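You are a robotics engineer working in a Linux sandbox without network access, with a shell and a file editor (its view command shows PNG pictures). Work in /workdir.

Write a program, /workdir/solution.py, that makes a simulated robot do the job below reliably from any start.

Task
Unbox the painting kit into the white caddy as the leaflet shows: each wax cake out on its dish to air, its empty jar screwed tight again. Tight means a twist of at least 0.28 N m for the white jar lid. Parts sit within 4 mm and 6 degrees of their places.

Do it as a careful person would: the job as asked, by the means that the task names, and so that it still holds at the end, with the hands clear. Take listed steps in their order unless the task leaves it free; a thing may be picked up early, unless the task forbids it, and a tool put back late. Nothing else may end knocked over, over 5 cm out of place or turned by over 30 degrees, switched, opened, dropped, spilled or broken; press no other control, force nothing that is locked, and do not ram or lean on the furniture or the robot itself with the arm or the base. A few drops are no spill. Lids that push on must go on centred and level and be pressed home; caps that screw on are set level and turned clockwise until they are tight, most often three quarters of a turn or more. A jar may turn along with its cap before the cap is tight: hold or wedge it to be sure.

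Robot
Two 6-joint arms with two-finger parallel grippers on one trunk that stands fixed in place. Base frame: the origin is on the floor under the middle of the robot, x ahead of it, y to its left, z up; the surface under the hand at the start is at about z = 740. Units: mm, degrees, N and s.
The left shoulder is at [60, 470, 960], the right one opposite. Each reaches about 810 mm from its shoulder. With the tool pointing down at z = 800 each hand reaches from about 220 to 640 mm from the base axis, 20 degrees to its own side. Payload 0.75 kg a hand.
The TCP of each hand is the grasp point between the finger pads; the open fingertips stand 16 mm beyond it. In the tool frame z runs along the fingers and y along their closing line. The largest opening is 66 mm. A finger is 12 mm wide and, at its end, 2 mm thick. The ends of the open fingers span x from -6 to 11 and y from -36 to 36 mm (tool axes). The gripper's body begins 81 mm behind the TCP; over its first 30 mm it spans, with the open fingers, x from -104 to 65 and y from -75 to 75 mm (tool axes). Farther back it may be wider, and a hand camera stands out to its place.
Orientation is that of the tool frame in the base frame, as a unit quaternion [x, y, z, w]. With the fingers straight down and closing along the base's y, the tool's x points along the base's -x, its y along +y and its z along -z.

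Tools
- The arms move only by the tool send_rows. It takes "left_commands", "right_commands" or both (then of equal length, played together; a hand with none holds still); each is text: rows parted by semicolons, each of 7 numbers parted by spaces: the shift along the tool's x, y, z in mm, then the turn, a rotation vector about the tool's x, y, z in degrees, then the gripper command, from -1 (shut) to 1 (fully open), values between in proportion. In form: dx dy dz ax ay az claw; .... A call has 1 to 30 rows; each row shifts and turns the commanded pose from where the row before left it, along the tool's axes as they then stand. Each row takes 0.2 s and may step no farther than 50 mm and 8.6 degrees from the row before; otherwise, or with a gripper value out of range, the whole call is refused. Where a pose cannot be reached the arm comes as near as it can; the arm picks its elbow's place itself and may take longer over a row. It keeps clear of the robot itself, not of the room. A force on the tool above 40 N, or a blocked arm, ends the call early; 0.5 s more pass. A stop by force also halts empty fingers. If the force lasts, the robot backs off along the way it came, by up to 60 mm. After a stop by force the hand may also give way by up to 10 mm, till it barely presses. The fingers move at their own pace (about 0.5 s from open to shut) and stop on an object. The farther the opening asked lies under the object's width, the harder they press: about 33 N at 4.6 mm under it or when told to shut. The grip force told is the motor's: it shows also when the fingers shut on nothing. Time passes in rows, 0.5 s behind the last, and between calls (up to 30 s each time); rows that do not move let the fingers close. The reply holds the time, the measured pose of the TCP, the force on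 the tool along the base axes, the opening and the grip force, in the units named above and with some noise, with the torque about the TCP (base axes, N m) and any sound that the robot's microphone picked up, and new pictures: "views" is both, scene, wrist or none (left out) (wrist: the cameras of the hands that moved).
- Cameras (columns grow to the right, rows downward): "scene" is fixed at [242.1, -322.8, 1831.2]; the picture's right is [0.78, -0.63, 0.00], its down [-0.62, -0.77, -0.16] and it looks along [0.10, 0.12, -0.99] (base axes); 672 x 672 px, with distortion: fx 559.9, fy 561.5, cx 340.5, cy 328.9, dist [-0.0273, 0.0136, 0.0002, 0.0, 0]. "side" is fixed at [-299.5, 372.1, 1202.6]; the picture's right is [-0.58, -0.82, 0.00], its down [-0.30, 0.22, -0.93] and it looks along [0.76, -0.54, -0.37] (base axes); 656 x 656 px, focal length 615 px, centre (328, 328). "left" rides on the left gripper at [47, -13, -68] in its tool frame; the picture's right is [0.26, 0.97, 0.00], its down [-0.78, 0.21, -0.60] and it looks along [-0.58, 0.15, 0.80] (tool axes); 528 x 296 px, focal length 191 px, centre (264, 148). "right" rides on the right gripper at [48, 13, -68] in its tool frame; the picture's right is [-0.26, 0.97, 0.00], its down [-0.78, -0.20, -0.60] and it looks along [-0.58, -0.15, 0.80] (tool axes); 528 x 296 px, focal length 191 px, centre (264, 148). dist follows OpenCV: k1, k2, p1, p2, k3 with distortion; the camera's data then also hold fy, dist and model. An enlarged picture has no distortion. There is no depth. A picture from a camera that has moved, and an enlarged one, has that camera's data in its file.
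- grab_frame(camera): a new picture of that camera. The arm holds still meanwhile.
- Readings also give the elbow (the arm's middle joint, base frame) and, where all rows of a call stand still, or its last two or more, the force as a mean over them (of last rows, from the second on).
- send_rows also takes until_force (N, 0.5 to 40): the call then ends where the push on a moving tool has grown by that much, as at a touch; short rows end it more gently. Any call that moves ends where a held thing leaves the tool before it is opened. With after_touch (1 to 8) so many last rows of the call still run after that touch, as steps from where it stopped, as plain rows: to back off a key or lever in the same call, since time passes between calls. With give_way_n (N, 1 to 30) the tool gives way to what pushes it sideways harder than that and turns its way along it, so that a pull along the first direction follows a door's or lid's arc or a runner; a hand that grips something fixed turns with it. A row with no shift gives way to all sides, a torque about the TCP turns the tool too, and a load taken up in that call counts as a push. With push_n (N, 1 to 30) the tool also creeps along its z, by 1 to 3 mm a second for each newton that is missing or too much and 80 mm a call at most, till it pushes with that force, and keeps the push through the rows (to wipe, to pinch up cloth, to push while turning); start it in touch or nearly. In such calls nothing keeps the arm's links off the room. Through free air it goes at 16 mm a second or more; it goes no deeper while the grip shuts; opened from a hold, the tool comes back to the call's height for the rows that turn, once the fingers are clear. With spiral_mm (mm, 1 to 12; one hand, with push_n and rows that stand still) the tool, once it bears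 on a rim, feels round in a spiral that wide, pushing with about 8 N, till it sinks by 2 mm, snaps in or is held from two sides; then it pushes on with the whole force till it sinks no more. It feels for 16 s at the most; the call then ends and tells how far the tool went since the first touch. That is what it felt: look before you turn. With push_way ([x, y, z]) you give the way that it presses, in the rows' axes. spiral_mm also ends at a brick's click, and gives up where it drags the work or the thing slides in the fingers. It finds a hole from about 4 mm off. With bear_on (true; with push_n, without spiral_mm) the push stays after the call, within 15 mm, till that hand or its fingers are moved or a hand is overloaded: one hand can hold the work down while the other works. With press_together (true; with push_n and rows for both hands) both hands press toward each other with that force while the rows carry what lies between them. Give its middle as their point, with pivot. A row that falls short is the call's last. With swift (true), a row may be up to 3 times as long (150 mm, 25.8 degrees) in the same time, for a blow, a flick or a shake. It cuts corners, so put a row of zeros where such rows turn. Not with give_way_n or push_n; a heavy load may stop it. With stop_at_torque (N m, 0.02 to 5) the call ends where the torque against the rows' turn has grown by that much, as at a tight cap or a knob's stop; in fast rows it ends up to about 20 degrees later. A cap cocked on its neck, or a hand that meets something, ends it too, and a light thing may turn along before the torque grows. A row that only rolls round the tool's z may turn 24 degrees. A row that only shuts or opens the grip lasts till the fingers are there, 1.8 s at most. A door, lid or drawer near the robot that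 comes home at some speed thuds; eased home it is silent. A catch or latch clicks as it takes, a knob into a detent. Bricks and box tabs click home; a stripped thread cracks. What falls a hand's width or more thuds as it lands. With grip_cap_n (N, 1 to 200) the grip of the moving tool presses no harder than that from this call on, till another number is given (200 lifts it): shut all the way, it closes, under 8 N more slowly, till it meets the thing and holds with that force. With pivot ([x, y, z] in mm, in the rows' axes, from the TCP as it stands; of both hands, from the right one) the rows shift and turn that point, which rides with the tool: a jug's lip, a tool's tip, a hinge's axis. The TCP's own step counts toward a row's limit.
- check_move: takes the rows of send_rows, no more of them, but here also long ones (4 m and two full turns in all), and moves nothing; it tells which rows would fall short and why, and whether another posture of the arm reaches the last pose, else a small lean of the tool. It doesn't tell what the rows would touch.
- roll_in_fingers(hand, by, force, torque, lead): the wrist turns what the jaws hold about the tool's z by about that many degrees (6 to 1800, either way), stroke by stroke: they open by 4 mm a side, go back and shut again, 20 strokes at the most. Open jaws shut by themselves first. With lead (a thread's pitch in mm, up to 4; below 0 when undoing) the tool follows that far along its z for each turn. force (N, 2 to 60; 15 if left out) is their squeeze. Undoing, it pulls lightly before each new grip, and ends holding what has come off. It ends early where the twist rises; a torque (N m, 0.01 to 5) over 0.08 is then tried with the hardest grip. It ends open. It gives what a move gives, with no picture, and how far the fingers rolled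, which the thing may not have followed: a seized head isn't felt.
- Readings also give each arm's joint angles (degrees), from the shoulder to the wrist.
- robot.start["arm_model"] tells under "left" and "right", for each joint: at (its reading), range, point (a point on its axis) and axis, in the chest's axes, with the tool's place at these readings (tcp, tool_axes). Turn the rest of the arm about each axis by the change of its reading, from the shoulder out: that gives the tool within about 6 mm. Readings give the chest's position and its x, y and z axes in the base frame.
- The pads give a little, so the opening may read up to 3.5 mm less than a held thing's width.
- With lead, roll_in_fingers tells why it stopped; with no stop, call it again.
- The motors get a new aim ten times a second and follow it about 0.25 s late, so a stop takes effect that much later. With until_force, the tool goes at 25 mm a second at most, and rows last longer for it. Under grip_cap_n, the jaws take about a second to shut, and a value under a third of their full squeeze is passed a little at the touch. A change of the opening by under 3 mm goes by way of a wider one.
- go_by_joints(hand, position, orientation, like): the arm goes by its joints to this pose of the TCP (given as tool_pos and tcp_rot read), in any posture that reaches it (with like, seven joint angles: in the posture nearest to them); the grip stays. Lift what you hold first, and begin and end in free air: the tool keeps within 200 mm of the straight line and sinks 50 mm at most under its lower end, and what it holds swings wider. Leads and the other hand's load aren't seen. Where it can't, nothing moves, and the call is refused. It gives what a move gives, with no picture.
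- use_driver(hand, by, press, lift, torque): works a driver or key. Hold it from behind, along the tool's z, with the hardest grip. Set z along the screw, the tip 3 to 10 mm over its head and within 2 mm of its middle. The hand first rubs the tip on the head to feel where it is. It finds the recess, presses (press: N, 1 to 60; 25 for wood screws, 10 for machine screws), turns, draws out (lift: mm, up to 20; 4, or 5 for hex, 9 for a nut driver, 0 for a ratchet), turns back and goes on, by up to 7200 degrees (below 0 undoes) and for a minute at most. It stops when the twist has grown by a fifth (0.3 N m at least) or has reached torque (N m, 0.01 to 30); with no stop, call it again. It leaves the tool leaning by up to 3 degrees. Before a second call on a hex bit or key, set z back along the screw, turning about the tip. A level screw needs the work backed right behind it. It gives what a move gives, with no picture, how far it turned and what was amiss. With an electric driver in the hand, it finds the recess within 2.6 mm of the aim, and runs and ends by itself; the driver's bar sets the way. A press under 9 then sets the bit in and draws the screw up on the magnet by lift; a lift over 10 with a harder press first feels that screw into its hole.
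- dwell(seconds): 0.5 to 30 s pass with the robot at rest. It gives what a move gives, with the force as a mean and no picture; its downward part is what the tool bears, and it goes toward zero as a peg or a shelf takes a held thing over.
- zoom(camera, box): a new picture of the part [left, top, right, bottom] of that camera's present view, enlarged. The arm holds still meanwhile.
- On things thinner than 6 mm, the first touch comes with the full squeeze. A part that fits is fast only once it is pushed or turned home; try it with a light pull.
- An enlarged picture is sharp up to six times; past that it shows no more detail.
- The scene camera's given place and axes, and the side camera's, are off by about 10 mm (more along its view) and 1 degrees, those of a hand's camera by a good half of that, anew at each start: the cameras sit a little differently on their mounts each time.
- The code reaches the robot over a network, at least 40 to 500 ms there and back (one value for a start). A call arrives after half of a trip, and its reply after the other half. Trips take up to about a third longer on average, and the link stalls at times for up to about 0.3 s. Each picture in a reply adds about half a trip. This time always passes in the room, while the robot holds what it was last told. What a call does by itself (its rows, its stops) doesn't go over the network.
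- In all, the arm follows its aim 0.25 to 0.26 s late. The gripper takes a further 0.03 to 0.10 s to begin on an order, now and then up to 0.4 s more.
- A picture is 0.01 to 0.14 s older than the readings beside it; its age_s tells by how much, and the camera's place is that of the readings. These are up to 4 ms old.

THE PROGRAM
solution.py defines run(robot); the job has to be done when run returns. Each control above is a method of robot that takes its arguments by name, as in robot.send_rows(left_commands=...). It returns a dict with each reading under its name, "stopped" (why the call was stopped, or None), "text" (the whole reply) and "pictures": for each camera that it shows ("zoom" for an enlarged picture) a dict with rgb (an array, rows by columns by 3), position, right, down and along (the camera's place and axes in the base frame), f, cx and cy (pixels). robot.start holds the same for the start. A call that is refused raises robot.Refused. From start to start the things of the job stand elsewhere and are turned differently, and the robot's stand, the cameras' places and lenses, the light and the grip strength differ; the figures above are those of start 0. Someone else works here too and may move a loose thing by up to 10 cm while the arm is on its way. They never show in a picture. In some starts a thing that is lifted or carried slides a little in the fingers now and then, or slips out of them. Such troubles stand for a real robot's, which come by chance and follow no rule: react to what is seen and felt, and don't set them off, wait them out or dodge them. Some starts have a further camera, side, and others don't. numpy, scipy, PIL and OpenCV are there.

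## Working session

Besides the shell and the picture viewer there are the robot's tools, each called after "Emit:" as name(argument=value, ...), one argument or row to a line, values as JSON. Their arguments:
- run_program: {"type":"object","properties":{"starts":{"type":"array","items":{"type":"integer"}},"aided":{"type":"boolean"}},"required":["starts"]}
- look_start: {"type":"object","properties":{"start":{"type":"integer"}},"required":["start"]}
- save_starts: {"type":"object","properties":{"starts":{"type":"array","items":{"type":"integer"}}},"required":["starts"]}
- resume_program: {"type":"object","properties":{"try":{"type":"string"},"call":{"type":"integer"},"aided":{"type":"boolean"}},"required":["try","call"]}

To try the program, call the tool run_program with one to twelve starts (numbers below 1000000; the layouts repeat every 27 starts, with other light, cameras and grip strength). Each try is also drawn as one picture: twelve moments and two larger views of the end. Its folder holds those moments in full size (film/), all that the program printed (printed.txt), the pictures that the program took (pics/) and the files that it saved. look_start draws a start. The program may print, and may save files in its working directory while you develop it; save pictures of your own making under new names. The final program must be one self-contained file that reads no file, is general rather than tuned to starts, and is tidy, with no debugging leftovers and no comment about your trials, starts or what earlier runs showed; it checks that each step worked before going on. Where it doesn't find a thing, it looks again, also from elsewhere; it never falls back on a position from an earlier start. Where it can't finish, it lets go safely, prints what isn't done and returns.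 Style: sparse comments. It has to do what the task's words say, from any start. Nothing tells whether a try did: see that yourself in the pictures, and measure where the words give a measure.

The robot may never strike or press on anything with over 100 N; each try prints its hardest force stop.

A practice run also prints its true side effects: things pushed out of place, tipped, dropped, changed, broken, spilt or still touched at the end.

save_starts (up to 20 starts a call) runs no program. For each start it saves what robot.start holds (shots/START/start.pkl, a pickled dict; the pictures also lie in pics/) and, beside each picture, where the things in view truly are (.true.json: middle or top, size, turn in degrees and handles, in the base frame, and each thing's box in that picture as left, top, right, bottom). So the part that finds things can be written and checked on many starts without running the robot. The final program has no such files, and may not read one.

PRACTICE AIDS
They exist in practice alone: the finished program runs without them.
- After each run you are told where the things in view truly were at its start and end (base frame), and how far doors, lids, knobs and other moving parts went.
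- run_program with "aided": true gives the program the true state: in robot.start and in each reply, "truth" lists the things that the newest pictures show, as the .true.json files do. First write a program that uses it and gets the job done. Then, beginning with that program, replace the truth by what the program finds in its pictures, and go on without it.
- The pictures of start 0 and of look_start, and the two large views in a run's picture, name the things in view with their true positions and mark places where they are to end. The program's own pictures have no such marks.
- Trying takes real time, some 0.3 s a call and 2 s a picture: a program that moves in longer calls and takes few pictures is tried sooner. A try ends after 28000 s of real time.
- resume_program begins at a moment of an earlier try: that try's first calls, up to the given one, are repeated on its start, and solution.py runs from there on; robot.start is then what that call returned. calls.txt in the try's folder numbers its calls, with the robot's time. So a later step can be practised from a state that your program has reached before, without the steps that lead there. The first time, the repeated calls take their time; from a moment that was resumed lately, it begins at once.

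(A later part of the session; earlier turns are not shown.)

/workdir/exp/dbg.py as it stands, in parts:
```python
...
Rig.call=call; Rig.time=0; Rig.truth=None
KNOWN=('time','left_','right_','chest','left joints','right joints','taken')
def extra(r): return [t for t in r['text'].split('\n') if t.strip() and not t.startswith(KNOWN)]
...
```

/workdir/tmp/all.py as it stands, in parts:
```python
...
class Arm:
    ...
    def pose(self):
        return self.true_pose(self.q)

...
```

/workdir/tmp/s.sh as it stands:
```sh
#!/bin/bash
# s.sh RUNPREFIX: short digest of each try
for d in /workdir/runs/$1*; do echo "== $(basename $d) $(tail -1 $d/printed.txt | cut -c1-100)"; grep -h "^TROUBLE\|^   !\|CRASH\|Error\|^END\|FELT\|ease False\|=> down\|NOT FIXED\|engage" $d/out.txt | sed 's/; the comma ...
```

Emit:
run_program(
  starts=[29,34,35,36,37,43],
  aided=true,
)

```text
start 29: the program ran to its end; ended at 881 s after 559 calls; force stops 0; side effects: none; picture: runs/025_start29/film.png
truly, at the start (base frame, mm): wax jar middle [321.0, 178.0, 767.0], turned 61.0 degrees; pink wax cake middle [315.0, 275.0, 758.0], turned -90.0 degrees; lilac sorting tray middle [415.0, 168.0, 761.0], turned 90.0 degrees; pink placing pen middle [377.0, -283.0, 778.0], turned 90.0 degrees; pink drill tube middle [545.0, -215.0, 776.0], turned 161.0 degrees; wax jar middle [291.0, 36.0, 763.0], turned -109.0 degrees; blue wax cake middle [320.0, 178.0, 762.0], turned -18.0 degrees; lilac sorting tray middle [492.0, 243.0, 761.0], turned 78.0 degrees; blue placing pen middle [377.0, -393.0, 778.0], turned 90.0 degrees; blue drill tube middle [569.0, -342.0, 767.0], turned -141.0 degrees; guarded tweezers middle [377.0, -337.0, 774.0], turned 90.0 degrees;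 white jar lid middle [321.0, 178.0, 778.0], turned 61.0 degrees; white jar lid middle [291.0, 36.0, 774.0], turned -109.0 degrees; white desk caddy middle [420.0, -55.0, 775.0], turned -90.0 degrees; purple kit carton middle [395.0, 227.0, 759.0], turned -90.0 degrees; unboxing project board middle [395.0, -55.0, 744.0], turned -90.0 degrees
truly, at the end (base frame, mm): wax jar middle [359.0, -159.0, 771.0], turned 115.0 degrees; pink wax cake middle [357.0, -17.0, 766.0], turned 141.0 degrees; lilac sorting tray middle [418.0, -117.0, 768.0], turned 90.0 degrees; pink placing pen middle [484.0, -2.0, 817.0], turned -106.0 degrees; pink drill tube middle [484.0, 50.0, 803.0], turned 128.0 degrees; wax jar middle [359.0, 50.0, 771.0], turned -31.0 degrees; blue wax cake middle [357.0, -92.0, 766.0], turned -1.0 degrees; lilac sorting tray middle [420.0, 8.0, 768.0], turned 90.0 degrees; blue placing pen middle [486.0, -106.0, 817.0], turned -127.0 degrees; blue drill tube middle [485.0, -160.0, 803.0], turned 174.0 degrees; guarded tweezers middle [486.0, -55.0, 817.0], turned -90.0 degrees; white jar lid middle [359.0, -159.0, 782.0], turned 48.0 degrees; white jar lid middle [359.0, 50.0, 782.0], turned -31.0 degrees; purple kit carton middle [395.0, 227.0, 759.0], turned -90.0 degrees; upturned carton top middle [395.0, -338.0, 763.0], turned -90.0 degrees; unboxing project board middle [395.0, -55.0, 744.0], turned -90.0 degrees
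All parts are in the caddy, and both lids are tight.

start 34: the program ran to its end; ended at 941 s after 587 calls; force stops 0; side effects: none; picture: runs/025_start34/film.png
truly, at the start (base frame, mm): wax jar middle [348.0, 364.0, 754.0], turned 162.0 degrees; pink wax cake middle [365.0, 275.0, 758.0], turned -90.0 degrees; lilac sorting tray middle [450.0, 227.0, 761.0], turned -90.0 degrees; pink placing pen middle [427.0, -283.0, 778.0], turned 90.0 degrees; pink drill tube middle [600.0, -406.0, 776.0], turned 84.0 degrees; wax jar middle [332.0, 236.0, 767.0], turned 141.0 degrees; blue wax cake middle [365.0, 179.0, 758.0], turned -90.0 degrees; lilac sorting tray middle [531.0, 282.0, 761.0], turned 73.0 degrees; blue placing pen middle [427.0, -393.0, 778.0], turned 90.0 degrees; blue drill tube middle [405.0, -496.0, 752.0], turned 178.0 degrees; guarded tweezers middle [427.0, -337.0, 774.0], turned 90.0 degrees; white jar lid middle [348.0, 364.0, 765.0], turned 162.0 degrees; white jar lid middle [332.0, 236.0, 778.0], turned 141.0 degrees; purple kit carton middle [445.0, 227.0, 759.0], turned -90.0 degrees; unboxing project board middle [445.0, -55.0, 744.0], turned -90.0 degrees; white desk caddy middle [470.0, -55.0, 775.0], turned -90.0 degrees
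truly, at the end (base frame, mm): wax jar middle [409.0, -158.0, 771.0], turned -153.0 degrees; pink wax cake middle [410.0, -20.0, 766.0], turned -2.0 degrees; lilac sorting tray middle [468.0, 9.0, 768.0], turned 90.0 degrees; pink placing pen middle [534.0, -2.0, 817.0], turned -106.0 degrees; pink drill tube middle [535.0, 51.0, 803.0], turned 98.0 degrees; wax jar middle [409.0, 52.0, 771.0], turned -83.0 degrees; blue wax cake middle [410.0, -91.0, 766.0], turned 131.0 degrees; lilac sorting tray middle [469.0, -116.0, 768.0], turned -89.0 degrees; blue placing pen middle [535.0, -107.0, 817.0], turned -118.0 degrees; blue drill tube middle [535.0, -161.0, 803.0], turned -103.0 degrees; guarded tweezers middle [535.0, -55.0, 817.0], turned -89.0 degrees; white jar lid middle [409.0, -158.0, 782.0], turned -153.0 degrees; white jar lid middle [409.0, 52.0, 782.0], turned -83.0 degrees
All parts are in the caddy, and both lids are tight.

start 35: the program ran to its end; ended at 1590 s after 1010 calls; force stops 0; side effects: none; picture: runs/025_start35/film.png
truly, at the start (base frame, mm): wax jar middle [574.0, 258.0, 754.0], turned -106.0 degrees; pink wax cake middle [315.0, 275.0, 758.0], turned -90.0 degrees; lilac sorting tray middle [377.0, 210.0, 761.0], turned 58.0 degrees; pink placing pen middle [377.0, -283.0, 778.0], turned 90.0 degrees; pink drill tube middle [569.0, -10.0, 767.0], turned -37.0 degrees; wax jar middle [351.0, 364.0, 758.0], turned 10.0 degrees; blue wax cake middle [315.0, 179.0, 758.0], turned -90.0 degrees; lilac sorting tray middle [480.0, 227.0, 761.0], turned -90.0 degrees; blue placing pen middle [377.0, -393.0, 778.0], turned 90.0 degrees; blue drill tube middle [417.0, -487.0, 767.0], turned 46.0 degrees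; guarded tweezers middle [377.0, -337.0, 774.0], turned 90.0 degrees; white jar lid middle [574.0, 258.0, 765.0], turned -106.0 degrees; white jar lid middle [351.0, 367.0, 769.0], turned 10.0 degrees; white desk caddy middle [420.0, -55.0, 775.0], turned -90.0 degrees; unboxing project board middle [395.0, -55.0, 744.0], turned -90.0 degrees; upturned carton top middle [395.0, -337.0, 763.0], turned -90.0 degrees
truly, at the end (base frame, mm): wax jar middle [574.0, 261.0, 754.0], turned -63.0 degrees; pink wax cake middle [360.0, -17.0, 766.0], turned 84.0 degrees; lilac sorting tray middle [418.0, -117.0, 768.0], turned 90.0 degrees; pink placing pen middle [484.0, -3.0, 817.0], turned -108.0 degrees; pink drill tube middle [485.0, 51.0, 803.0], turned 4.0 degrees; wax jar middle [281.0, 67.0, 763.0], turned -74.0 degrees; blue wax cake middle [360.0, -92.0, 766.0], turned 59.0 degrees; lilac sorting tray middle [419.0, 7.0, 768.0], turned 90.0 degrees; blue placing pen middle [485.0, -107.0, 817.0], turned 12.0 degrees; blue drill tube middle [485.0, -160.0, 803.0], turned -37.0 degrees; guarded tweezers middle [484.0, -55.0, 817.0], turned -90.0 degrees; white jar lid middle [574.0, 261.0, 765.0], turned -63.0 degrees; white jar lid middle [281.0, 67.0, 774.0], turned -74.0 degrees; purple kit carton middle [395.0, 227.0, 759.0], turned -90.0 degrees; upturned carton top middle [395.0, -340.0, 763.0], turned -90.0 degrees; unboxing project board middle [395.0, -55.0, 744.0], turned -90.0 degrees
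Not done: jar, jar

start 36: the program ran to its end; ended at 691 s after 412 calls; force stops 0; side effects: none; picture: runs/025_start36/film.png
truly, at the start (base frame, mm): wax jar middle [335.0, 183.0, 773.0], turned -135.0 degrees; pink wax cake middle [317.0, 274.0, 758.0], turned -90.0 degrees; lilac sorting tray middle [369.0, 275.0, 761.0], turned -77.0 degrees; pink placing pen middle [377.0, -282.0, 778.0], turned 90.0 degrees; pink drill tube middle [585.0, -315.0, 767.0], turned 41.0 degrees; wax jar middle [575.0, 247.0, 758.0], turned -71.0 degrees; blue wax cake middle [307.0, 181.0, 758.0], turned -91.0 degrees; lilac sorting tray middle [480.0, 227.0, 761.0], turned -90.0 degrees; blue placing pen middle [377.0, -392.0, 778.0], turned 90.0 degrees; blue drill tube middle [569.0, -429.0, 767.0], turned 149.0 degrees; guarded tweezers middle [377.0, -337.0, 774.0], turned 90.0 degrees; white jar lid middle [346.0, 181.0, 775.0], turned -135.0 degrees; white jar lid middle [577.0, 247.0, 769.0], turned -71.0 degrees; upturned carton top middle [395.0, -337.0, 763.0], turned -90.0 degrees; purple kit carton middle [395.0, 227.0, 759.0], turned -90.0 degrees; white desk caddy middle [420.0, -55.0, 775.0], turned -90.0 degrees
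truly, at the end (base frame, mm): wax jar middle [360.0, -160.0, 771.0], turned 144.0 degrees; pink wax cake middle [360.0, -19.0, 766.0], turned 124.0 degrees; lilac sorting tray middle [419.0, -117.0, 768.0], turned 90.0 degrees; pink placing pen middle [486.0, -2.0, 817.0], turned -103.0 degrees; pink drill tube middle [486.0, 50.0, 803.0], turned 123.0 degrees; wax jar middle [359.0, 51.0, 771.0], turned -42.0 degrees; blue wax cake middle [358.0, -89.0, 766.0], turned -165.0 degrees; lilac sorting tray middle [420.0, 8.0, 768.0], turned -90.0 degrees; blue placing pen middle [486.0, -107.0, 817.0], turned -130.0 degrees; blue drill tube middle [485.0, -160.0, 803.0], turned 76.0 degrees; guarded tweezers middle [485.0, -55.0, 817.0], turned -91.0 degrees; white jar lid middle [360.0, -160.0, 782.0], turned 144.0 degrees; white jar lid middle [359.0, 51.0, 782.0], turned -42.0 degrees; purple kit carton middle [396.0, 227.0, 759.0], turned -90.0 degrees; upturned carton top middle [395.0, -339.0, 763.0], turned -90.0 degrees; unboxing project board middle [395.0, -55.0, 744.0], turned -90.0 degrees
All parts are in the caddy, and both lids are tight.

start 37: the program ran to its end; ended at 567 s after 371 calls; force stops 0; side effects: none; picture: runs/025_start37/film.png
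truly, at the start (base frame, mm): wax jar middle [357.0, 358.0, 759.0], turned 31.0 degrees; pink wax cake middle [315.0, 275.0, 758.0], turned -90.0 degrees; lilac sorting tray middle [458.0, 222.0, 761.0], turned -56.0 degrees; pink placing pen middle [377.0, -283.0, 778.0], turned 90.0 degrees; pink drill tube middle [583.0, -421.0, 767.0], turned -59.0 degrees; blue wax cake middle [315.0, 179.0, 758.0], turned -90.0 degrees; lilac sorting tray middle [574.0, 231.0, 754.0], turned 108.0 degrees; blue placing pen middle [377.0, -393.0, 778.0], turned 90.0 degrees; blue drill tube middle [290.0, -420.0, 780.0], turned -85.0 degrees; guarded tweezers middle [377.0, -337.0, 774.0], turned 90.0 degrees; white jar lid middle [357.0, 362.0, 770.0], turned 31.0 degrees; white jar lid middle [273.0, -66.0, 774.0], turned 29.0 degrees; white desk caddy middle [420.0, -55.0, 775.0], turned -90.0 degrees; unboxing project board middle [395.0, -55.0, 744.0], turned -90.0 degrees; purple kit carton middle [395.0, 227.0, 759.0], turned -90.0 degrees; upturned carton top middle [395.0, -337.0, 763.0], turned -90.0 degrees
truly, at the end (base frame, mm): wax jar middle [360.0, 50.0, 771.0], turned -8.0 degrees; pink wax cake middle [360.0, -19.0, 766.0], turned 65.0 degrees; lilac sorting tray middle [419.0, 7.0, 768.0], turned 90.0 degrees; pink placing pen middle [484.0, -4.0, 817.0], turned -110.0 degrees; pink drill tube middle [485.0, 49.0, 803.0], turned -82.0 degrees; wax jar middle [358.0, -160.0, 771.0], turned -15.0 degrees; blue wax cake middle [358.0, -91.0, 766.0], turned 108.0 degrees; lilac sorting tray middle [418.0, -118.0, 768.0], turned 90.0 degrees; blue placing pen middle [485.0, -108.0, 817.0], turned -2.0 degrees; blue drill tube middle [485.0, -160.0,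 803.0], turned 123.0 degrees; guarded tweezers middle [485.0, -55.0, 817.0], turned -90.0 degrees; white jar lid middle [360.0, 50.0, 782.0], turned -8.0 degrees; white jar lid middle [358.0, -160.0, 782.0], turned -15.0 degrees; purple kit carton middle [395.0, 227.0, 759.0], turned -90.0 degrees; upturned carton top middle [395.0, -341.0, 763.0], turned -89.0 degrees; unboxing project board middle [395.0, -55.0, 744.0], turned -90.0 degrees
All parts are in the caddy, and both lids are tight.

start 43: the program ran to its end; ended at 1661 s after 985 calls; force stops 0; side effects: none; picture: runs/025_start43/film.png
truly, at the start (base frame, mm): wax jar middle [323.0, 369.0, 754.0], turned 159.0 degrees; pink wax cake middle [315.0, 275.0, 758.0], turned -90.0 degrees; lilac sorting tray middle [390.0, 192.0, 761.0], turned 103.0 degrees; pink placing pen middle [377.0, -283.0, 778.0], turned 90.0 degrees; pink drill tube middle [280.0, -292.0, 780.0], turned 60.0 degrees; wax jar middle [469.0, 269.0, 767.0], turned 115.0 degrees; blue wax cake middle [315.0, 179.0, 758.0], turned -90.0 degrees; lilac sorting tray middle [570.0, 251.0, 754.0], turned -77.0 degrees; blue placing pen middle [377.0, -393.0, 778.0], turned 90.0 degrees; blue drill tube middle [580.0, -288.0, 760.0], turned 97.0 degrees; guarded tweezers middle [377.0, -337.0, 774.0], turned 90.0 degrees; white jar lid middle [323.0, 369.0, 765.0], turned 158.0 degrees; white jar lid middle [469.0, 269.0, 778.0], turned 115.0 degrees; white desk caddy middle [420.0, -55.0, 775.0], turned -90.0 degrees; unboxing project board middle [395.0, -55.0, 744.0], turned -90.0 degrees; purple kit carton middle [395.0, 227.0, 759.0], turned -90.0 degrees
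truly, at the end (base frame, mm): wax jar middle [319.0, 373.0, 754.0], turned 164.0 degrees; pink wax cake middle [358.0, -17.0, 766.0], turned 137.0 degrees; lilac sorting tray middle [418.0, 7.0, 768.0], turned -90.0 degrees; pink placing pen middle [484.0, -4.0, 817.0], turned -85.0 degrees; pink drill tube middle [486.0, 50.0, 803.0], turned -43.0 degrees; wax jar middle [461.0, 274.0, 767.0], turned 71.0 degrees; blue wax cake middle [359.0, -92.0, 766.0], turned 85.0 degrees; lilac sorting tray middle [419.0, -118.0, 768.0], turned -90.0 degrees; blue placing pen middle [485.0, -107.0, 817.0], turned 11.0 degrees; blue drill tube middle [485.0, -160.0, 803.0], turned -132.0 degrees; guarded tweezers middle [485.0, -56.0, 817.0], turned -91.0 degrees; white jar lid middle [319.0, 373.0, 765.0], turned 164.0 degrees; white jar lid middle [461.0, 274.0, 778.0], turned 71.0 degrees; purple kit carton middle [395.0, 227.0, 759.0], turned -90.0 degrees; upturned carton top middle [394.0, -339.0, 763.0], turned -90.0 degrees; unboxing project board middle [395.0, -55.0, 744.0], turned -90.0 degrees
Not done: jar, jar
```

```bash
cd /workdir; tmp/s.sh 025 150 | cut -c1-150 | head -120
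```

```text
== 025_start29 All parts are in the caddy, and both lids are tight.
  => down [1.31 0.07 0.02]
  engage (-1.2 -1.6 -13.4) (-0.1 -0.2 -11.3) (2.8 0.3 -7.2) (1.1 0.7 -6.8) (0.4 0.8 -6.7) (0.8 0.3 -4.1) (-0.2 -1.2 -2.7) (-0.1 -0.8 -1.7) (-0.3 -0.7 
   ! 212 send_rows ['stopped in row 5 (right hand): the torque grew by the amount asked
  => down [207.37   3.71   0.19]
  => down [1.1 0.3 0.1]
  ease False (43.7, 0.9) (0.2 0.9 50.0 F0) (-0.1 0.2 47.8 F2) (-0.4 -0.5 44.9 F2) (-0.4 -0.6 43.7 F4) (-0.3 -0.5 43.7 F4) (0.2 -0.4 43.6 F7)
END 880.1 556 []
== 025_start34 All parts are in the caddy, and both lids are tight.
  look 45 left NOT FIXED [0. 0. 0. 0. 0. 0.] F [-0.7  1.3  2.2]
  => down [0.78 0.26 0.04]
  ease False (24.7, 0.8) (-6.2 -3.7 27.6 F0) (-3.1 -1.7 25.6 F4) (0.1 0.1 25.9 F5) (0.1 -0.1 25.9 F-1) (-0.3 -0.3 25.7 F0) (0.5 0.2 25.6 F0) (1.7 0.9 
   ! 252 send_rows ['the right tool went since the first touch: [-1.5, -1.1, -1.6]']
  FELT 18 [-1.75 -1.37 -1.64  1.12  0.16  1.32] [0.  0.2 0.6]
  ease False (24.7, 0.8) (-1.5 0.4 23.5 F1) (-0.4 -0.3 23.8 F1) (-0.7 0.9 23.8 F3) (0.1 1.4 23.7 F4) (0.2 1.5 23.8 F3) (0.2 1.1 23.7 F5) (0.2 0.9 23.7
  ease False (24.7, 0.8) (0.5 0.1 33.1 F0) (-1.1 0.2 26.2 F1) (-1.1 0.4 26.2 F1) (-1.0 0.5 26.2 F2) (0.5 -0.0 26.2 F1) (1.8 -0.2 25.3 F1) (0.3 -1.9 24
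   ! 276 send_rows ['the right tool went since the first touch: [-1.6, -1.1, -1.4]']
  FELT 18 [-1.27 -1.62 -1.1  -0.12  0.49  0.17] [ 2.1  4.4 -0.1]
  ease False (24.7, 0.8) (-0.6 -1.2 22.5 F-0) (0.2 -0.1 23.1 F1) (0.4 0.1 22.7 F2) (0.4 0.1 22.6 F6) (0.5 0.1 22.5 F6) (1.0 0.5 22.5 F6) (1.0 0.7 22.5
  ease False (24.7, 0.8) (-2.5 -2.8 35.5 F0) (-1.0 0.1 28.9 F2) (-1.0 0.8 27.9 F3) (0.2 1.4 27.9 F2) (0.4 0.2 27.7 F2) (0.8 -0.1 27.7 F3) (0.9 -0.0 27
   ! 294 send_rows ['the right tool went since the first touch: [-0.9, -0.4, -1.5]']
  FELT 18 [ 0.51 -0.01 -0.75  0.45  0.1   0.97] [ 2.6  3.4 -1. ]
  ease False (24.7, 0.8) (1.6 0.6 26.9 F-1) (1.1 0.2 26.2 F0) (-0.7 -1.1 26.0 F0) (0.2 0.1 26.1 F1) (0.6 0.4 26.0 F1) (0.7 0.5 26.0 F2) (0.2 0.1 25.8 
  ease False (24.7, 0.8) (2.4 1.5 33.2 F0) (-0.3 -0.8 26.6 F1) (0.2 -0.4 26.6 F3) (0.9 0.5 26.6 F3) (1.1 0.5 26.6 F3) (1.0 0.4 26.6 F2) (-0.0 -0.1 26.
   ! 321 send_rows ['the right tool went since the first touch: [1.8, 4.0, -0.5]']
  FELT 18 [ 2.02  3.74  0.07  0.09 -0.5   4.04] [ 0.  -0.7  0.2]
  ease False (24.7, 0.8) (2.7 4.5 26.6 F0) (1.7 2.4 26.1 F-3) (-0.8 -0.0 25.9 F-2) (0.6 -0.1 27.6 F-2) (0.9 0.4 28.3 F-2) (0.8 0.9 27.5 F-2) (-0.2 -0.
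TROUBLE 343 Trouble the pink tube does not go into its place
  look 345 right NOT FIXED [0. 0. 0. 0. 0. 0.] F [-3.1 -1.   1.6]
  ease False (-0.3, 2.0) (1.6 0.4 7.9 F0) (0.8 1.1 2.9 F1) (0.9 0.9 2.5 F4) (0.8 0.4 2.2 F7)
  look 353 right NOT FIXED [0. 0. 0. 0. 0. 0.] F [ 1.8  0.3 -4.7]
  look 369 right NOT FIXED [0. 0. 0. 0. 0. 0.] F [-4.4  0.   1.4]
  => down [ 0.46  0.07 89.92]
TROUBLE 417 Replan the blue tube is not where it was thought to be
   ! 418 send_rows ['the right forearm leant on something, up to 5 N']
   ! 420 send_rows ['the right forearm leant on something, up to 17 N']
   ! 421 send_rows ['the right forearm leant on something, up to 10 N']
   ! 422 send_rows ['the right forearm leant on something, up to 9 N']
   ! 423 send_rows ['the right forearm leant on something, up to 10 N']
   ! 424 send_rows ['the right forearm leant on something, up to 13 N']
   ! 425 send_rows ['the right forearm leant on something, up to 11 N']
   ! 426 send_rows ['the right forearm leant on something, up to 12 N']
   ! 427 send_rows ['the right forearm leant on something, up to 16 N']
  look 428 right NOT FIXED [0. 0. 0. 0. 0. 0.] F [-2.9  5.1  2.5]
   ! 429 send_rows ['the right forearm leant on something, up to 15 N']
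   ! 430 send_rows ['the right forearm leant on something, up to 17 N']
   ! 431 send_rows ['the right forearm leant on something, up to 19 N']
   ! 432 send_rows ['the right forearm leant on something, up to 21 N']
   ! 433 send_rows ['the right forearm leant on something, up to 20 N']
   ! 434 send_rows ['the right forearm leant on something, up to 15 N', 'stops so far: 1', 'stopped in row 4 (right hand): the arm was blocked
   ! 435 go_by_joints ['stops so far: 1']
TROUBLE 435 Trouble the right arm was stopped on its way
   ! 436 send_rows ['the right forearm leant on something, up to 15 N', 'stops so far: 1']
   ! 437 send_rows ['the right forearm leant on something, up to 20 N', 'stops so far: 2', 'stopped in row 4 (right hand): the arm was blocked (forear
   ! 438 go_by_joints ['stops so far: 2']
TROUBLE 438 Trouble the right arm was stopped on its way
   ! 439 send_rows ['the right forearm leant on something, up to 12 N', 'stops so far: 2']
   ! 440 send_rows ['the right forearm leant on something, up to 18 N', 'stops so far: 3', 'stopped in row 3 (right hand): the arm was blocked (forear
   ! 441 go_by_joints ['stops so far: 3']
TROUBLE 441 Trouble the right arm was stopped on its way
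   ! 442 send_rows ['the right forearm leant on something, up to 7 N', 'stops so far: 3']
   ! 443 send_rows ['the right forearm leant on something, up to 12 N', 'stops so far: 4', 'stopped in row 3 (right hand): the arm was blocked
   ! 444 go_by_joints ['stops so far: 4']
TROUBLE 444 Trouble the right arm was stopped on its way
   ! 445 send_rows ['stops so far: 4']
   ! 446 send_rows ['stops so far: 4']
   ! 447 send_rows ['stops so far: 4']
   ! 448 send_rows ['stops so far: 4']
   ! 449 send_rows ['stops so far: 4']
   ! 459 send_rows ['stops so far: 4']
   ! 461 send_rows ['stops so far: 4']
   ! 462 send_rows ['stops so far: 4']
   ! 463 send_rows ['stops so far: 4']
   ! 464 send_rows ['stops so far: 4']
   ! 465 send_rows ['stops so far: 4']
   ! 467 send_rows ['stops so far: 4']
   ! 468 send_rows ['stops so far: 4']
   ! 469 send_rows ['stops so far: 4']
   ! 470 send_rows ['stops so far: 4']
   ! 471 send_rows ['stops so far: 4']
   ! 472 send_rows ['stops so far: 4']
   ! 474 send_rows ['stops so far: 4']
   ! 476 send_rows ['stops so far: 4']
   ! 477 send_rows ['stops so far: 4']
   ! 478 send_rows ['stops so far: 4']
   ! 479 send_rows ['stops so far: 4']
   ! 480 send_rows ['stops so far: 4']
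   ! 481 send_rows ['stops so far: 4']
   ! 482 send_rows ['stops so far: 4']
   ! 483 send_rows ['stops so far: 4']
   ! 484 send_rows ['stops so far: 4']
   ! 485 send_rows ['stops so far: 4']
   ! 486 send_rows ['stops so far: 4']
   ! 487 send_rows ['stops so far: 4']
   ! 488 send_rows ['stops so far: 4']
   ! 490 send_rows ['stops so far: 4']
   ! 492 send_rows ['stops so far: 4']
   ! 493 send_rows ['stops so far: 4']
   ! 495 send_rows ['stops so far: 4']
   ! 496 send_rows ['stops so far: 4']
   ! 497 send_rows ['stops so far: 4']
   ! 498 send_rows ['stops so far: 4']
  look 499 right NOT FIXED [0. 0. 0. 0. 0. 0.] F [-4.3 -5.2  0.4]
   ! 502 send_rows ['stops so far: 4']
   ! 504 send_rows ['stops so far: 4']
   ! 505 send_rows ['stops so far: 4']
   ! 506 send_rows ['stops so far: 4']
   ! 507 send_rows ['stops so far: 4']
   ! 508 send_rows ['stops so far: 4']
   ! 509 send_rows ['stops so far: 4']
   ! 510 send_rows ['stops so far: 4']
   ! 511 send_rows ['stops so far: 4']
   ! 512 send_rows ['stops so far: 4']
   ! 513 send_rows ['stops so far: 4']
   ! 514 send_rows ['stops so far: 4']
   ! 515 send_rows ['stops so far: 4']
   ! 517 send_rows ['stops so far: 4']
   ! 518 go_by_joints ['stops so far: 4']
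   ! 519 send_rows ['stops so far: 4']
   ! 521 send_rows ['stops so far: 4']
```

```bash
cd /workdir && sed -i "s/KNOWN=('time',/KNOWN=('stops so far','time',/" exp/dbg.py && cat > tmp/s.sh <<'EOF'
#!/bin/bash
# s.sh RUNPREFIX: short digest of each try
for d in /workdir/runs/$1*; do echo "== $(basename $d) $(tail -1 $d/printed.txt | cut -c1-100)"; grep -h "^TROUBLE\|^   !\|CRASH\|Error\|^END\|FELT\|ease False\|=> down\|NOT FIXED" $d/out.txt | grep -v "\['stops so far: [0-9]*'\]\|went since" | sed 's/; the commanded pose.*//; s/NOT FIXED.*/NOT FIXED/' | cut -c1-${2:-110}; done
EOF
for s in 35 36 37 43; do tmp/s.sh 025_start$s 100; done
```

```text
== 025_start35 Not done: jar, jar
TROUBLE 79 Trouble the hands cannot meet at the jar
  look 99 left NOT FIXED
  look 102 left NOT FIXED
TROUBLE 106 Trouble the hands cannot meet at the jar
  look 109 left NOT FIXED
  look 111 left NOT FIXED
  look 132 left NOT FIXED
TROUBLE 135 Trouble the hands cannot meet at the jar
  look 140 left NOT FIXED
  look 160 left NOT FIXED
TROUBLE 164 Trouble the hands cannot meet at the jar
  look 167 left NOT FIXED
  look 169 left NOT FIXED
  look 188 left NOT FIXED
TROUBLE 192 Trouble the hands cannot meet at the jar
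TROUBLE 223 Trouble the hands cannot meet at the jar
TROUBLE 255 Trouble the hands cannot meet at the jar
TROUBLE 287 Trouble the hands cannot meet at the jar
  look 313 left NOT FIXED
  => down [0.91 0.02 0.22]
TROUBLE 375 Replan the pink tube is not where it was thought to be
  look 408 right NOT FIXED
  ease False (43.7, 1.5) (-1.8 -2.0 45.7 F0) (-0.3 -0.5 44.2 F2) (-0.5 -0.8 41.9 F1) (0.0 -0.1 40.9 
TROUBLE 537 Trouble the hands cannot meet at the jar
  look 542 left NOT FIXED
TROUBLE 567 Trouble the hands cannot meet at the jar
  look 572 left NOT FIXED
TROUBLE 598 Trouble the hands cannot meet at the jar
TROUBLE 630 Trouble the hands cannot meet at the jar
TROUBLE 663 Trouble the hands cannot meet at the jar
TROUBLE 695 Trouble the hands cannot meet at the jar
TROUBLE 722 Trouble the hands cannot meet at the jar
TROUBLE 748 Trouble the hands cannot meet at the jar
TROUBLE 783 Trouble the hands cannot meet at the jar
TROUBLE 811 Trouble the hands cannot meet at the jar
TROUBLE 838 Trouble the hands cannot meet at the jar
TROUBLE 868 Trouble the hands cannot meet at the jar
TROUBLE 896 Trouble the hands cannot meet at the jar
TROUBLE 926 Trouble the hands cannot meet at the jar
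TROUBLE 954 Trouble the hands cannot meet at the jar
TROUBLE 982 Trouble the hands cannot meet at the jar
END 1581.7 1009 ['jar', 'jar']
== 025_start36 All parts are in the caddy, and both lids are tight.
  look 74 left NOT FIXED
  => down [1.5  0.22 0.17]
  look 242 right NOT FIXED
  look 273 right NOT FIXED
TROUBLE 371 Replan the tweezers is not where it was thought to be
END 687.0 411 []
== 025_start37 All parts are in the caddy, and both lids are tight.
  look 154 left NOT FIXED
  look 157 left NOT FIXED
  look 177 left NOT FIXED
  look 186 left NOT FIXED
  => down [0.13 0.42 0.13]
  look 225 right NOT FIXED
  look 229 right NOT FIXED
  look 286 right NOT FIXED
  look 311 right NOT FIXED
  look 338 right NOT FIXED
END 565.9 370 []
== 025_start43 Not done: jar, jar
TROUBLE 76 Trouble the hands cannot meet at the jar
  look 79 left NOT FIXED
TROUBLE 102 Trouble the hands cannot meet at the jar
TROUBLE 128 Trouble the hands cannot meet at the jar
TROUBLE 155 Trouble the hands cannot meet at the jar
  look 178 left NOT FIXED
TROUBLE 181 Trouble the hands cannot meet at the jar
  look 184 left NOT FIXED
  look 186 left NOT FIXED
  look 191 left NOT FIXED
  look 204 left NOT FIXED
TROUBLE 207 Trouble the hands cannot meet at the jar
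  look 210 left NOT FIXED
  look 212 left NOT FIXED
  look 217 left NOT FIXED
  look 230 left NOT FIXED
TROUBLE 233 Trouble the hands cannot meet at the jar
  look 236 left NOT FIXED
  look 238 left NOT FIXED
  look 256 left NOT FIXED
TROUBLE 259 Trouble the hands cannot meet at the jar
  look 262 left NOT FIXED
  look 264 left NOT FIXED
  look 279 left NOT FIXED
  look 304 left NOT FIXED
  look 307 left NOT FIXED
TROUBLE 307 Replan the lilac tray is not where it was thought to be
  look 309 left NOT FIXED
  look 312 left NOT FIXED
  => down [0.94 0.06 0.08]
TROUBLE 327 Replan the lilac tray is not where it was thought to be
  look 374 right NOT FIXED
  look 377 right NOT FIXED
  => down [ 2.54  0.07 90.01]
  look 431 right NOT FIXED
  ease False (43.7, 1.5) (-0.6 0.4 48.5 F0) (-0.6 -1.5 46.1 F2) (-1.1 -1.8 44.9 F1) (0.2 1.3 45.1 F1
  ease False (43.7, 1.5) (-0.0 -0.2 50.8 F0) (-0.1 0.6 48.3 F1) (-0.3 0.9 46.4 F2) (0.2 0.6 44.2 F3)
  FELT 16 [-2.28  3.74 -7.67 -0.61  1.42 -0.2 ] [ 1.3  1.9 -1.6]
  look 475 right NOT FIXED
TROUBLE 544 Trouble the hands cannot meet at the jar
TROUBLE 570 Trouble the hands cannot meet at the jar
TROUBLE 596 Trouble the hands cannot meet at the jar
TROUBLE 625 Trouble the hands cannot meet at the jar
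  look 648 left NOT FIXED
TROUBLE 652 Trouble the hands cannot meet at the jar
  look 655 left NOT FIXED
  look 657 left NOT FIXED
  look 675 left NOT FIXED
TROUBLE 678 Trouble the hands cannot meet at the jar
  look 681 left NOT FIXED
  look 683 left NOT FIXED
  look 701 left NOT FIXED
TROUBLE 704 Trouble the hands cannot meet at the jar
  look 707 left NOT FIXED
  look 709 left NOT FIXED
  look 724 left NOT FIXED
  look 727 left NOT FIXED
TROUBLE 730 Trouble the hands cannot meet at the jar
  look 733 left NOT FIXED
  look 735 left NOT FIXED
TROUBLE 766 Trouble the hands cannot meet at the jar
TROUBLE 794 Trouble the hands cannot meet at the jar
TROUBLE 821 Trouble the hands cannot meet at the jar
TROUBLE 849 Trouble the hands cannot meet at the jar
  look 873 left NOT FIXED
TROUBLE 876 Trouble the hands cannot meet at the jar
  look 879 left NOT FIXED
  look 881 left NOT FIXED
  look 899 left NOT FIXED
TROUBLE 905 Trouble the hands cannot meet at the jar
  look 908 left NOT FIXED
  look 910 left NOT FIXED
  look 928 left NOT FIXED
TROUBLE 931 Trouble the hands cannot meet at the jar
  look 934 left NOT FIXED
  look 936 left NOT FIXED
  look 941 left NOT FIXED
  look 954 left NOT FIXED
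TROUBLE 959 Trouble the hands cannot meet at the jar
  look 962 left NOT FIXED
  look 964 left NOT FIXED
  look 969 left NOT FIXED
END 1651.9 984 ['jar', 'jar']
```

```bash
cd /workdir && grep -h "TRANSFER.*jar\|  inside" runs/025_start35/out.txt | head -12 | cut -c1-220; echo; grep -h "TRANSFER.*jar\|  inside" runs/025_start43/out.txt | head -6| cut -c1-220; echo; grep -h "TRANSFER.*jar\|  inside" runs/025_start3[467]/out.txt runs/025_start29/out.txt runs/024*/out.txt | cut -c1-220; cat src/d_kin.py
```

```text
TRANSFER 61 t 124.7 real 189 jar left 12 12 [154.01 312.9  755.49] -> [-61.  105.  772.5] final 0+0 q [  29.   48.   71.  -17.   53. -112.] [  62.   40.   84.  -17.   49. -112.]
TRANSFER 97 t 179.8 real 254 jar left 12 12 [154.79 314.09 755.73] -> [-61.  105.  772.5] final 0+0 q [  27.   45.   77.  -12.   45. -144.] [  62.   40.   84.  -17.   49. -112.]
TRANSFER 125 t 223.1 real 302 jar left 12 12 [155.15 314.44 755.56] -> [-61.  105.  772.5] final 0+0 q [  27.   46.   76.  -15.   47. -133.] [  62.   40.   84.  -17.   49. -112.]
TRANSFER 154 t 266.7 real 347 jar left 12 12 [155.49 315.96 755.53] -> [-61.  105.  772.5] final 0+0 q [  28.   46.   75.  -16.   48. -128.] [  62.   40.   84.  -17.   49. -112.]
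TRANSFER 183 t 309.4 real 398 jar left 9 24 [-68.75 418.73 759.56] -> [-61.  105.  772.5] final 0+0 q [ 29.  17. 131. -21.  31. -56.] [47. 48. 70. 21. 67. 65.]
TRANSFER 210 t 352.5 real 476 jar left 12 12 [-139.    119.4   764.33] -> [-61.  105.  772.5] final 0+0 q [  67.   31.  103.  -15.   33. -141.] [  62.   40.   84.  -17.   49. -112.]
TRANSFER 243 t 399.8 real 557 jar left 12 12 [-139.53  119.59  763.97] -> [-61.  105.  772.5] final 0+0 q [  69.   33.  100.  -19.   39. -114.] [  62.   40.   84.  -17.   49. -112.]
TRANSFER 275 t 449.9 real 647 jar left 12 12 [-139.42  119.56  764.32] -> [-61.  105.  772.5] final 0+0 q [  69.   34.   98.  -20.   42. -102.] [  62.   40.   84.  -17.   49. -112.]
TRANSFER 528 t 884.1 real 1296 jar left 13 12 [156.25 315.86 755.42] -> [-61.  105.  772.5] final 0+0 q [  28.   47.   74.  -17.   50. -121.] [  62.   40.   84.  -17.   49. -112.]
TRANSFER 556 t 925.1 real 1360 jar left 13 12 [154.76 316.07 755.76] -> [-61.  105.  772.5] final 0+0 q [  28.   47.   74.  -17.   49. -121.] [  61.   40.   84.  -17.   49. -112.]
TRANSFER 586 t 968.8 real 1433 jar left 13 12 [154.23 315.33 755.89] -> [-61.  105.  772.5] final 0+0 q [  28.   47.   74.  -17.   50. -118.] [  61.   40.   84.  -17.   49. -112.]
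TRANSFER 617 t 1013.3 real 1507 jar left 13 12 [154.33 315.47 755.9 ] -> [-61.  105.  772.5] final 0+0 q [  29.   47.   73.  -18.   50. -116.] [  61.   40.   84.  -17.   49. -112.]

TRANSFER 55 t 120.6 real 177 jar left 12 12 [ 49.11 323.66 768.49] -> [-61.  105.  772.5] final 0+0 q [ 30.  41.  83.  -9.  66. -30.] [  60.   40.   83.  -15.   51. -112.]
TRANSFER 94 t 185.1 real 247 jar left 12 12 [ 46.58 326.1  768.27] -> [-61.  105.  772.5] final 0+0 q [28. 42. 81. -4. 68. -9.] [  60.   40.   83.  -15.   51. -112.]
TRANSFER 120 t 227.1 real 294 jar left 12 12 [ 45.97 327.18 767.93] -> [-61.  105.  772.5] final 0+0 q [  32.   32.  101.  -18.   43. -102.] [  60.   40.   83.  -15.   51. -112.]
TRANSFER 147 t 269.6 real 339 jar left 12 12 [ 45.98 327.98 767.7 ] -> [-61.  105.  772.5] final 0+0 q [ 32.  32. 101. -18.  44. -99.] [  60.   40.   83.  -15.   51. -112.]
TRANSFER 173 t 310.7 real 398 jar left 12 12 [-96.83 423.66 755.49] -> [-61.  105.  772.5] final 0+0 q [ 27.  20. 128. -12.  42. -25.] [  60.   40.   83.  -15.   51. -112.]
TRANSFER 199 t 351.8 real 470 jar left 12 12 [-97.2  424.97 754.91] -> [-61.  105.  772.5] final 0+0 q [ 27.  20. 128. -11.  42. -25.] [  60.   40.   83.  -15.   50. -112.]

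TRANSFER 59 t 114.4 real 193 jar left 12 12 [-137.97  291.22  768.49] -> [-61.  105.  772.5] final 0+0 q [ 34.  24. 116.  14.  45.  64.] [  55.   46.   72.  -15.   56. -121.]
  inside None [0.0, 0.0] [97.26 90.07 77.99] q [ 34.  14.  92.  48.  55. -83.] [ 42.  48.  88. -38. -88.  33.]
TRANSFER 114 t 207.2 real 299 jar left 52 52 [-122.31  418.72  755.49] -> [ -61.  -105.   772.5] final 1+4 q [-10.  34. 128.  60.  60.  19.] [  65.   63.   54.  -47.   17. -130.]
  inside None [0.0, 0.0] [105.32  97.19  83.58] q [  48.    8.   99.    3.   32. -102.] [ 54.  43. 102.  -6. -87. -41.]
TRANSFER 58 t 115.4 real 177 jar left 10 24 [155.03 301.55 759.71] -> [-61.  105.  772.5] final 0+0 q [  25.   51.   64.   -8.   61. -139.] [ 63.  49.  69. -24.  72. -67.]
  inside None [0.0, 0.0] [99.07 91.76 78.35] q [ 41.   4. 101.  33.  48. -80.] [ 48.  46.  96. -33. -89.  10.]
TRANSFER 113 t 211.8 real 286 jar left -32 52 [-83.22 237.35 773.86] -> [ -61.  -105.   772.5] final 4+1 q [  41.   48.   75.    8.   91. -150.] [ 70.  60.  60. -63.  29. -99.]
  inside None [0.0, 0.0] [101.54  93.96  81.12] q [ 50.   3. 100.   3.  45. -89.] [ 60.  42. 105.  -0. -87. -32.]
TRANSFER 55 t 103.7 real 173 jar right 12 12 [-146.83  -10.77  764.49] -> [ -61.  -105.   772.5] final 0+0 q [60. 40. 85.  3. 66. 14.] [41. 35. 94.  9. 61. 35.]
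  inside None [0.0, 0.0] [98.61 90.5  76.6 ] q [ 41.  11.  97.  50.  48. -74.] [ 43.  43. 101. -39. -90.  25.]
TRANSFER 103 t 183.2 real 270 jar left 9 24 [-62.7  413.37 760.45] -> [-61.  105.  772.5] final 0+0 q [ 24.  16. 132. -15.  28. -72.] [ 64.  46.  74. -26.  65. -74.]
  inside None [0.0, 0.0] [113.83 106.18  90.51] q [ 54.  -9. 118.  21.  31. -79.] [ 57.  41. 104. -31. -89. -16.]
TRANSFER 73 t 137.1 real 205 jar left 12 12 [-128.89   91.07  764.49] -> [-110.   337.   768.5]  0+0 q [ 68.  42.  82. -17.  57. -81.] [ 33.  22. 120.   6.  49.  25.]
  inside None [0.0, 0.0] [79.65 74.77 65.08] q [ 38.   9. 100.  50.  51. -73.] [ 47.  45.  96. -38. -89.  35.]
TRANSFER 121 t 211.7 real 296 jar left 12 12 [-99.05 233.33 768.49] -> [-137.    30.   764.5]  0+0 q [ 44.  23. 117.  15.  34. 108.] [  71.   48.   70.  -16.   59. -104.]
  inside blue wax cake [0.0, 1.0] [53.33 65.96 80.39] q [ 39.   8. 100.  50.  50. -75.] [ 47.  44.  97. -39. -88.  32.]
TRANSFER 271 t 491.2 real 811 jar left 12 12 [-111.29  337.27  768.57] -> [-61.  105.  772.5] final 0+0 q [ 45.  20. 124. -17.  44. -47.] [  60.   41.   83.  -16.   51. -114.]
TRANSFER 297 t 526.3 real 857 jar left 40 40 [-98.98 233.88 768.21] -> [ -61.  -105.   772.5] final 0+1 q [ 58.  49.  77. -19.  91. -23.] [ 62.  61.  52.  21.  31. 143.]
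TRANSFER 76 t 140.9 real 203 jar left 12 12 [-128.89   91.08  764.49] -> [-110.   337.   768.5]  0+0 q [ 68.  43.  81. -17.  60. -75.] [ 33.  22. 120.   6.  49.  25.]
  inside None [0.0, 0.0] [76.54 71.84 62.63] q [ 39.   8. 101.  49.  50. -79.] [ 47.  45.  97. -38. -88.  27.]
TRANSFER 127 t 218.0 real 329 jar left 12 12 [-99.05 233.33 768.49] -> [-137.    30.   764.5]  0+0 q [ 44.  23. 117.  15.  34. 109.] [  71.   48.   70.  -16.   59. -104.]
  inside blue wax cake [0.0, 0.99] [58.15 71.35 86.74] q [ 39.   8. 101.  51.  50. -77.] [ 47.  44.  98. -38. -88.  31.]
TRANSFER 96 t 193.6 real 261 jar right 12 12 [-158.05   57.91  764.5 ] -> [ -61.  -105.   772.5] final 0+0 q [ 56.  37.  92.   7.  44. 135.] [34. 39. 86.  4. 68. 27.]
  inside None [0.0, 0.0] [86.36 76.92 64.2 ] q [ 41.   4. 106.  50.  49. -84.] [ 50.  43. 101. -34. -88.  24.]
TRANSFER 139 t 274.9 real 397 jar left 7 24 [-84.82 414.97 760.21] -> [-61.  105.  772.5] final 0+0 q [ 29.  25. 115.  -7.  44. -52.] [  57.   44.   78.  -17.   38. -138.]
  inside None [0.0, 0.0] [103.48  92.63  78.84] q [ 49.   1. 105.  25.  38. -75.] [ 50.  43. 101. -38. -88. -10.]
TRANSFER 103 t 198.5 real 272 jar left -25 58 [-100.44  292.28  773.86] -> [-61.  105.  772.5] final 3+1 q [ 45.  49.  70. -14.  80. 150.] [ 67.  62.  61. -69.  61. -69.]
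  inside None [0.0, 0.0] [109.44 102.76  89.34] q [ 47.  15.  87.  -4.  38. -93.] [ 48.  46.  94. -12. -80. -34.]
TRANSFER 144 t 278.8 real 404 jar left 38 58 [146.92 246.4  760.97] -> [-137.   120.   764.5]  1+1 q [  32.   60.   56.  -24.   28. -142.] [ 74.  61.  64. -62.  73. -60.]
  inside None [0.0, 0.0] [116.21 109.56  94.99] q [ 46.  11.  96.  -6.  24. -97.] [ 48.  47.  93. -13. -79. -43.]
TRANSFER 186 t 346.1 real 514 jar right 12 12 [-136.72  120.14  764.56] -> [ -61.  -105.   772.5] final 0+0 q [  58.   51.   65.   -6.   55. -143.] [30. 44. 75.  8. 71. 29.]
TRANSFER 73 t 139.9 real 201 jar right 12 12 [-147.    119.03  764.48] -> [ -61.  -105.   772.5] final 0+0 q [  65.   47.   71.  -10.   56. -113.] [32. 37. 89. 10. 64. 29.]
  inside None [0.0, 0.0] [89.39 82.1  71.  ] q [ 32.  13.  94.  55.  53. -87.] [ 43.  50.  85. -41. -86.  27.]
TRANSFER 116 t 209.8 real 321 jar right 12 12 [-164.11    0.19  764.49] -> [-61.  105.  772.5] final 0+0 q [ 49.  31. 102.  20.  45.  90.] [ 50.  50.  65.  10.  55. 147.]
  inside None [0.0, 0.0] [93.61 86.13 75.  ] q [ 32.  14.  91.  55.  57. -74.] [ 43.  49.  86. -41. -86.  40.]


# ---------------------------------------------------------------- kinematics and the hand's shape

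UPPER, ELBOW_BEND, FORE, HAND = 305.94, 11.25, 300.0, 200.0
Q_LOW, Q_HIGH = vec(-175, -104, 2, -175, -105, -175), vec(175, 70, 178, 175, 126, 175)
TIP, PAD_X = 16.0, 3.3
MASSES = (0.8, 0.7, 0.7)


def about_y(deg):
    c, s = np.cos(np.radians(deg)), np.sin(np.radians(deg))
    return np.array([[c, 0, s], [0, 1, 0], [-s, 0, c]])


def about_z(deg):
    c, s = np.cos(np.radians(deg)), np.sin(np.radians(deg))
    return np.array([[c, -s, 0], [s, c, 0], [0, 0, 1]])


def shoulder(side):
    return vec(60, 470 * side, 960)


def chain(side, q, stretch=(0.0, 0.0)):
    """Tool pose, elbow, wrist and the joints' axes at the six joint angles q."""
    waist = about_z(-side * q[0])
    elbow = shoulder(side) + waist @ about_y(q[1] + ELBOW_BEND)[:, 2] * (UPPER + stretch[0])
    fore = waist @ about_y(q[1] + q[2])
    wrist = elbow + fore[:, 2] * (FORE + stretch[1])
    rolled = fore @ about_z(-side * q[3])
    R = rolled @ about_y(q[4]) @ about_z(-side * q[5])
    axes = np.array([-side * Z, waist[:, 1], waist[:, 1], -side * fore[:, 2], rolled[:, 1], -side * R[:, 2]])
    return Pose(wrist + R[:, 2] * HAND, R), elbow, wrist, axes


def jacobian(side, q):
    """Tool shift (mm) and turn (degrees) for each degree of each joint."""
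    tool, elbow, wrist, axes = chain(side, q)
    levers = tool.p - np.array([shoulder(side)] * 2 + [elbow] + [wrist] * 3)
    return np.vstack([np.radians(np.cross(axes, levers)).T, axes.T])


def gravity_torques(side, q):
    tool, elbow, wrist, axes = chain(side, q)
    base = shoulder(side)
    weights = [(1, base + 0.7 * (elbow - base)), (2, elbow + 0.6 * (wrist - elbow)), (5, tool((-8, 0, -110)))]
    pivots = [base, base, elbow, wrist, wrist, wrist]
    return vec(*[sum(axes[j] @ np.cross(at - pivots[j], -Z) * m * 0.0098 for m, (last, at) in zip(MASSES, weights) if last >= j)
                 for j in range(6)])


def inverse(side, pose, near=None):
    """Joint angles for a tool pose, elbow up, or None; near picks the wrist's branch."""
    d = pose.p - pose.R[:, 2] * HAND - shoulder(side)
    length = norm(d)
    if not 130 < length < UPPER + FORE - 0.3:
        return None
    q0 = -side * heading(d)
    lift = np.degrees(np.arccos((UPPER ** 2 + length ** 2 - FORE ** 2) / (2 * UPPER * length)))
    bend = np.degrees(np.arccos((length ** 2 - UPPER ** 2 - FORE ** 2) / (2 * UPPER * FORE)))
    q1, q2 = np.degrees(np.arccos(d[2] / length)) - lift - ELBOW_BEND, bend + ELBOW_BEND
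    W = (about_z(-side * q0) @ about_y(q1 + q2)).T @ pose.R
    q4 = np.degrees(np.arccos(np.clip(W[2, 2], -1, 1)))
    q3, q5 = -side * np.degrees(np.arctan2(W[1, 2], W[0, 2])), -side * np.degrees(np.arctan2(W[2, 1], -W[2, 0]))
    q = vec(q0, q1, q2, q3, q4, q5)
    flipped = vec(q0, q1, q2, wrap(q3 + 180), -q4, wrap(q5 + 180))
    if near is None:
        return flipped if abs(q3) > 105 else q
    q = flipped if near[4] < 0 else q
    q[[3, 5]] = near[[3, 5]] + wrap(q[[3, 5]] - near[[3, 5]])
    return q


def finger_point(s, width, x, y, back):
    """A point of finger s, y out from its inner face and back from its tip, in the tool frame."""
    return vec(x, s * (width / 2 + y + 0.097 * back), TIP - back)


def finger_edges(width, eye, length=26.0):
    parts = []
    for s in (1, -1):
        near, far, outer = (finger_point(s, width, x, y, 0) for x, y in ((8.3, 0), (-1.65, 0), (8.3, 1.55)))
        parts += [segment(outer, finger_point(s, width, 8.3 + 0.195 * length, 1.55 + 0.354 * length, length),
                          X + s * Y, BLACK, WHITE, 24), segment(near, outer, X + Z, BLACK, WHITE, 2)]
        if s * eye[1] < width / 2 - 3:
            parts += [segment(near, far, -s * Y, BLACK, WHITE, 8),
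                      segment(far, finger_point(s, width, -1.65 - 0.355 * length, 0, length), -s * Y, BLACK, WHITE, 24)]
    return join(parts)


def finger_section(s, width, back):
    thick = np.interp(back, (0, 38, 55, 75), (1.6, 15.5, 30, 34))
    near, far = 8.3 + 0.2 * back + np.interp(back, (38, 55), (0, 3)), -1.7 - 0.355 * min(back, 50)
    inner = -0.097 * back * (back > 45)
    return np.array([finger_point(s, width, x, y, back) for x in (near, far) for y in (inner, thick)])


def finger_mask(view, tool, width, grow=3):
    mask = np.zeros(view.img.shape[:2], np.uint8)
    for s in (1, -1):
        for a, b in ((0, 38), (38, 55), (55, 68)):
            uv = view.project(tool(np.vstack([finger_section(s, width, a), finger_section(s, width, b)])))
            cv2.fillConvexPoly(mask, cv2.convexHull(np.clip(uv, -3000, 3000).round().astype(np.int32)), 1)
    return cv2.dilate(mask, np.ones((2 * grow + 1,) * 2, np.uint8)).astype(np.float32)
```

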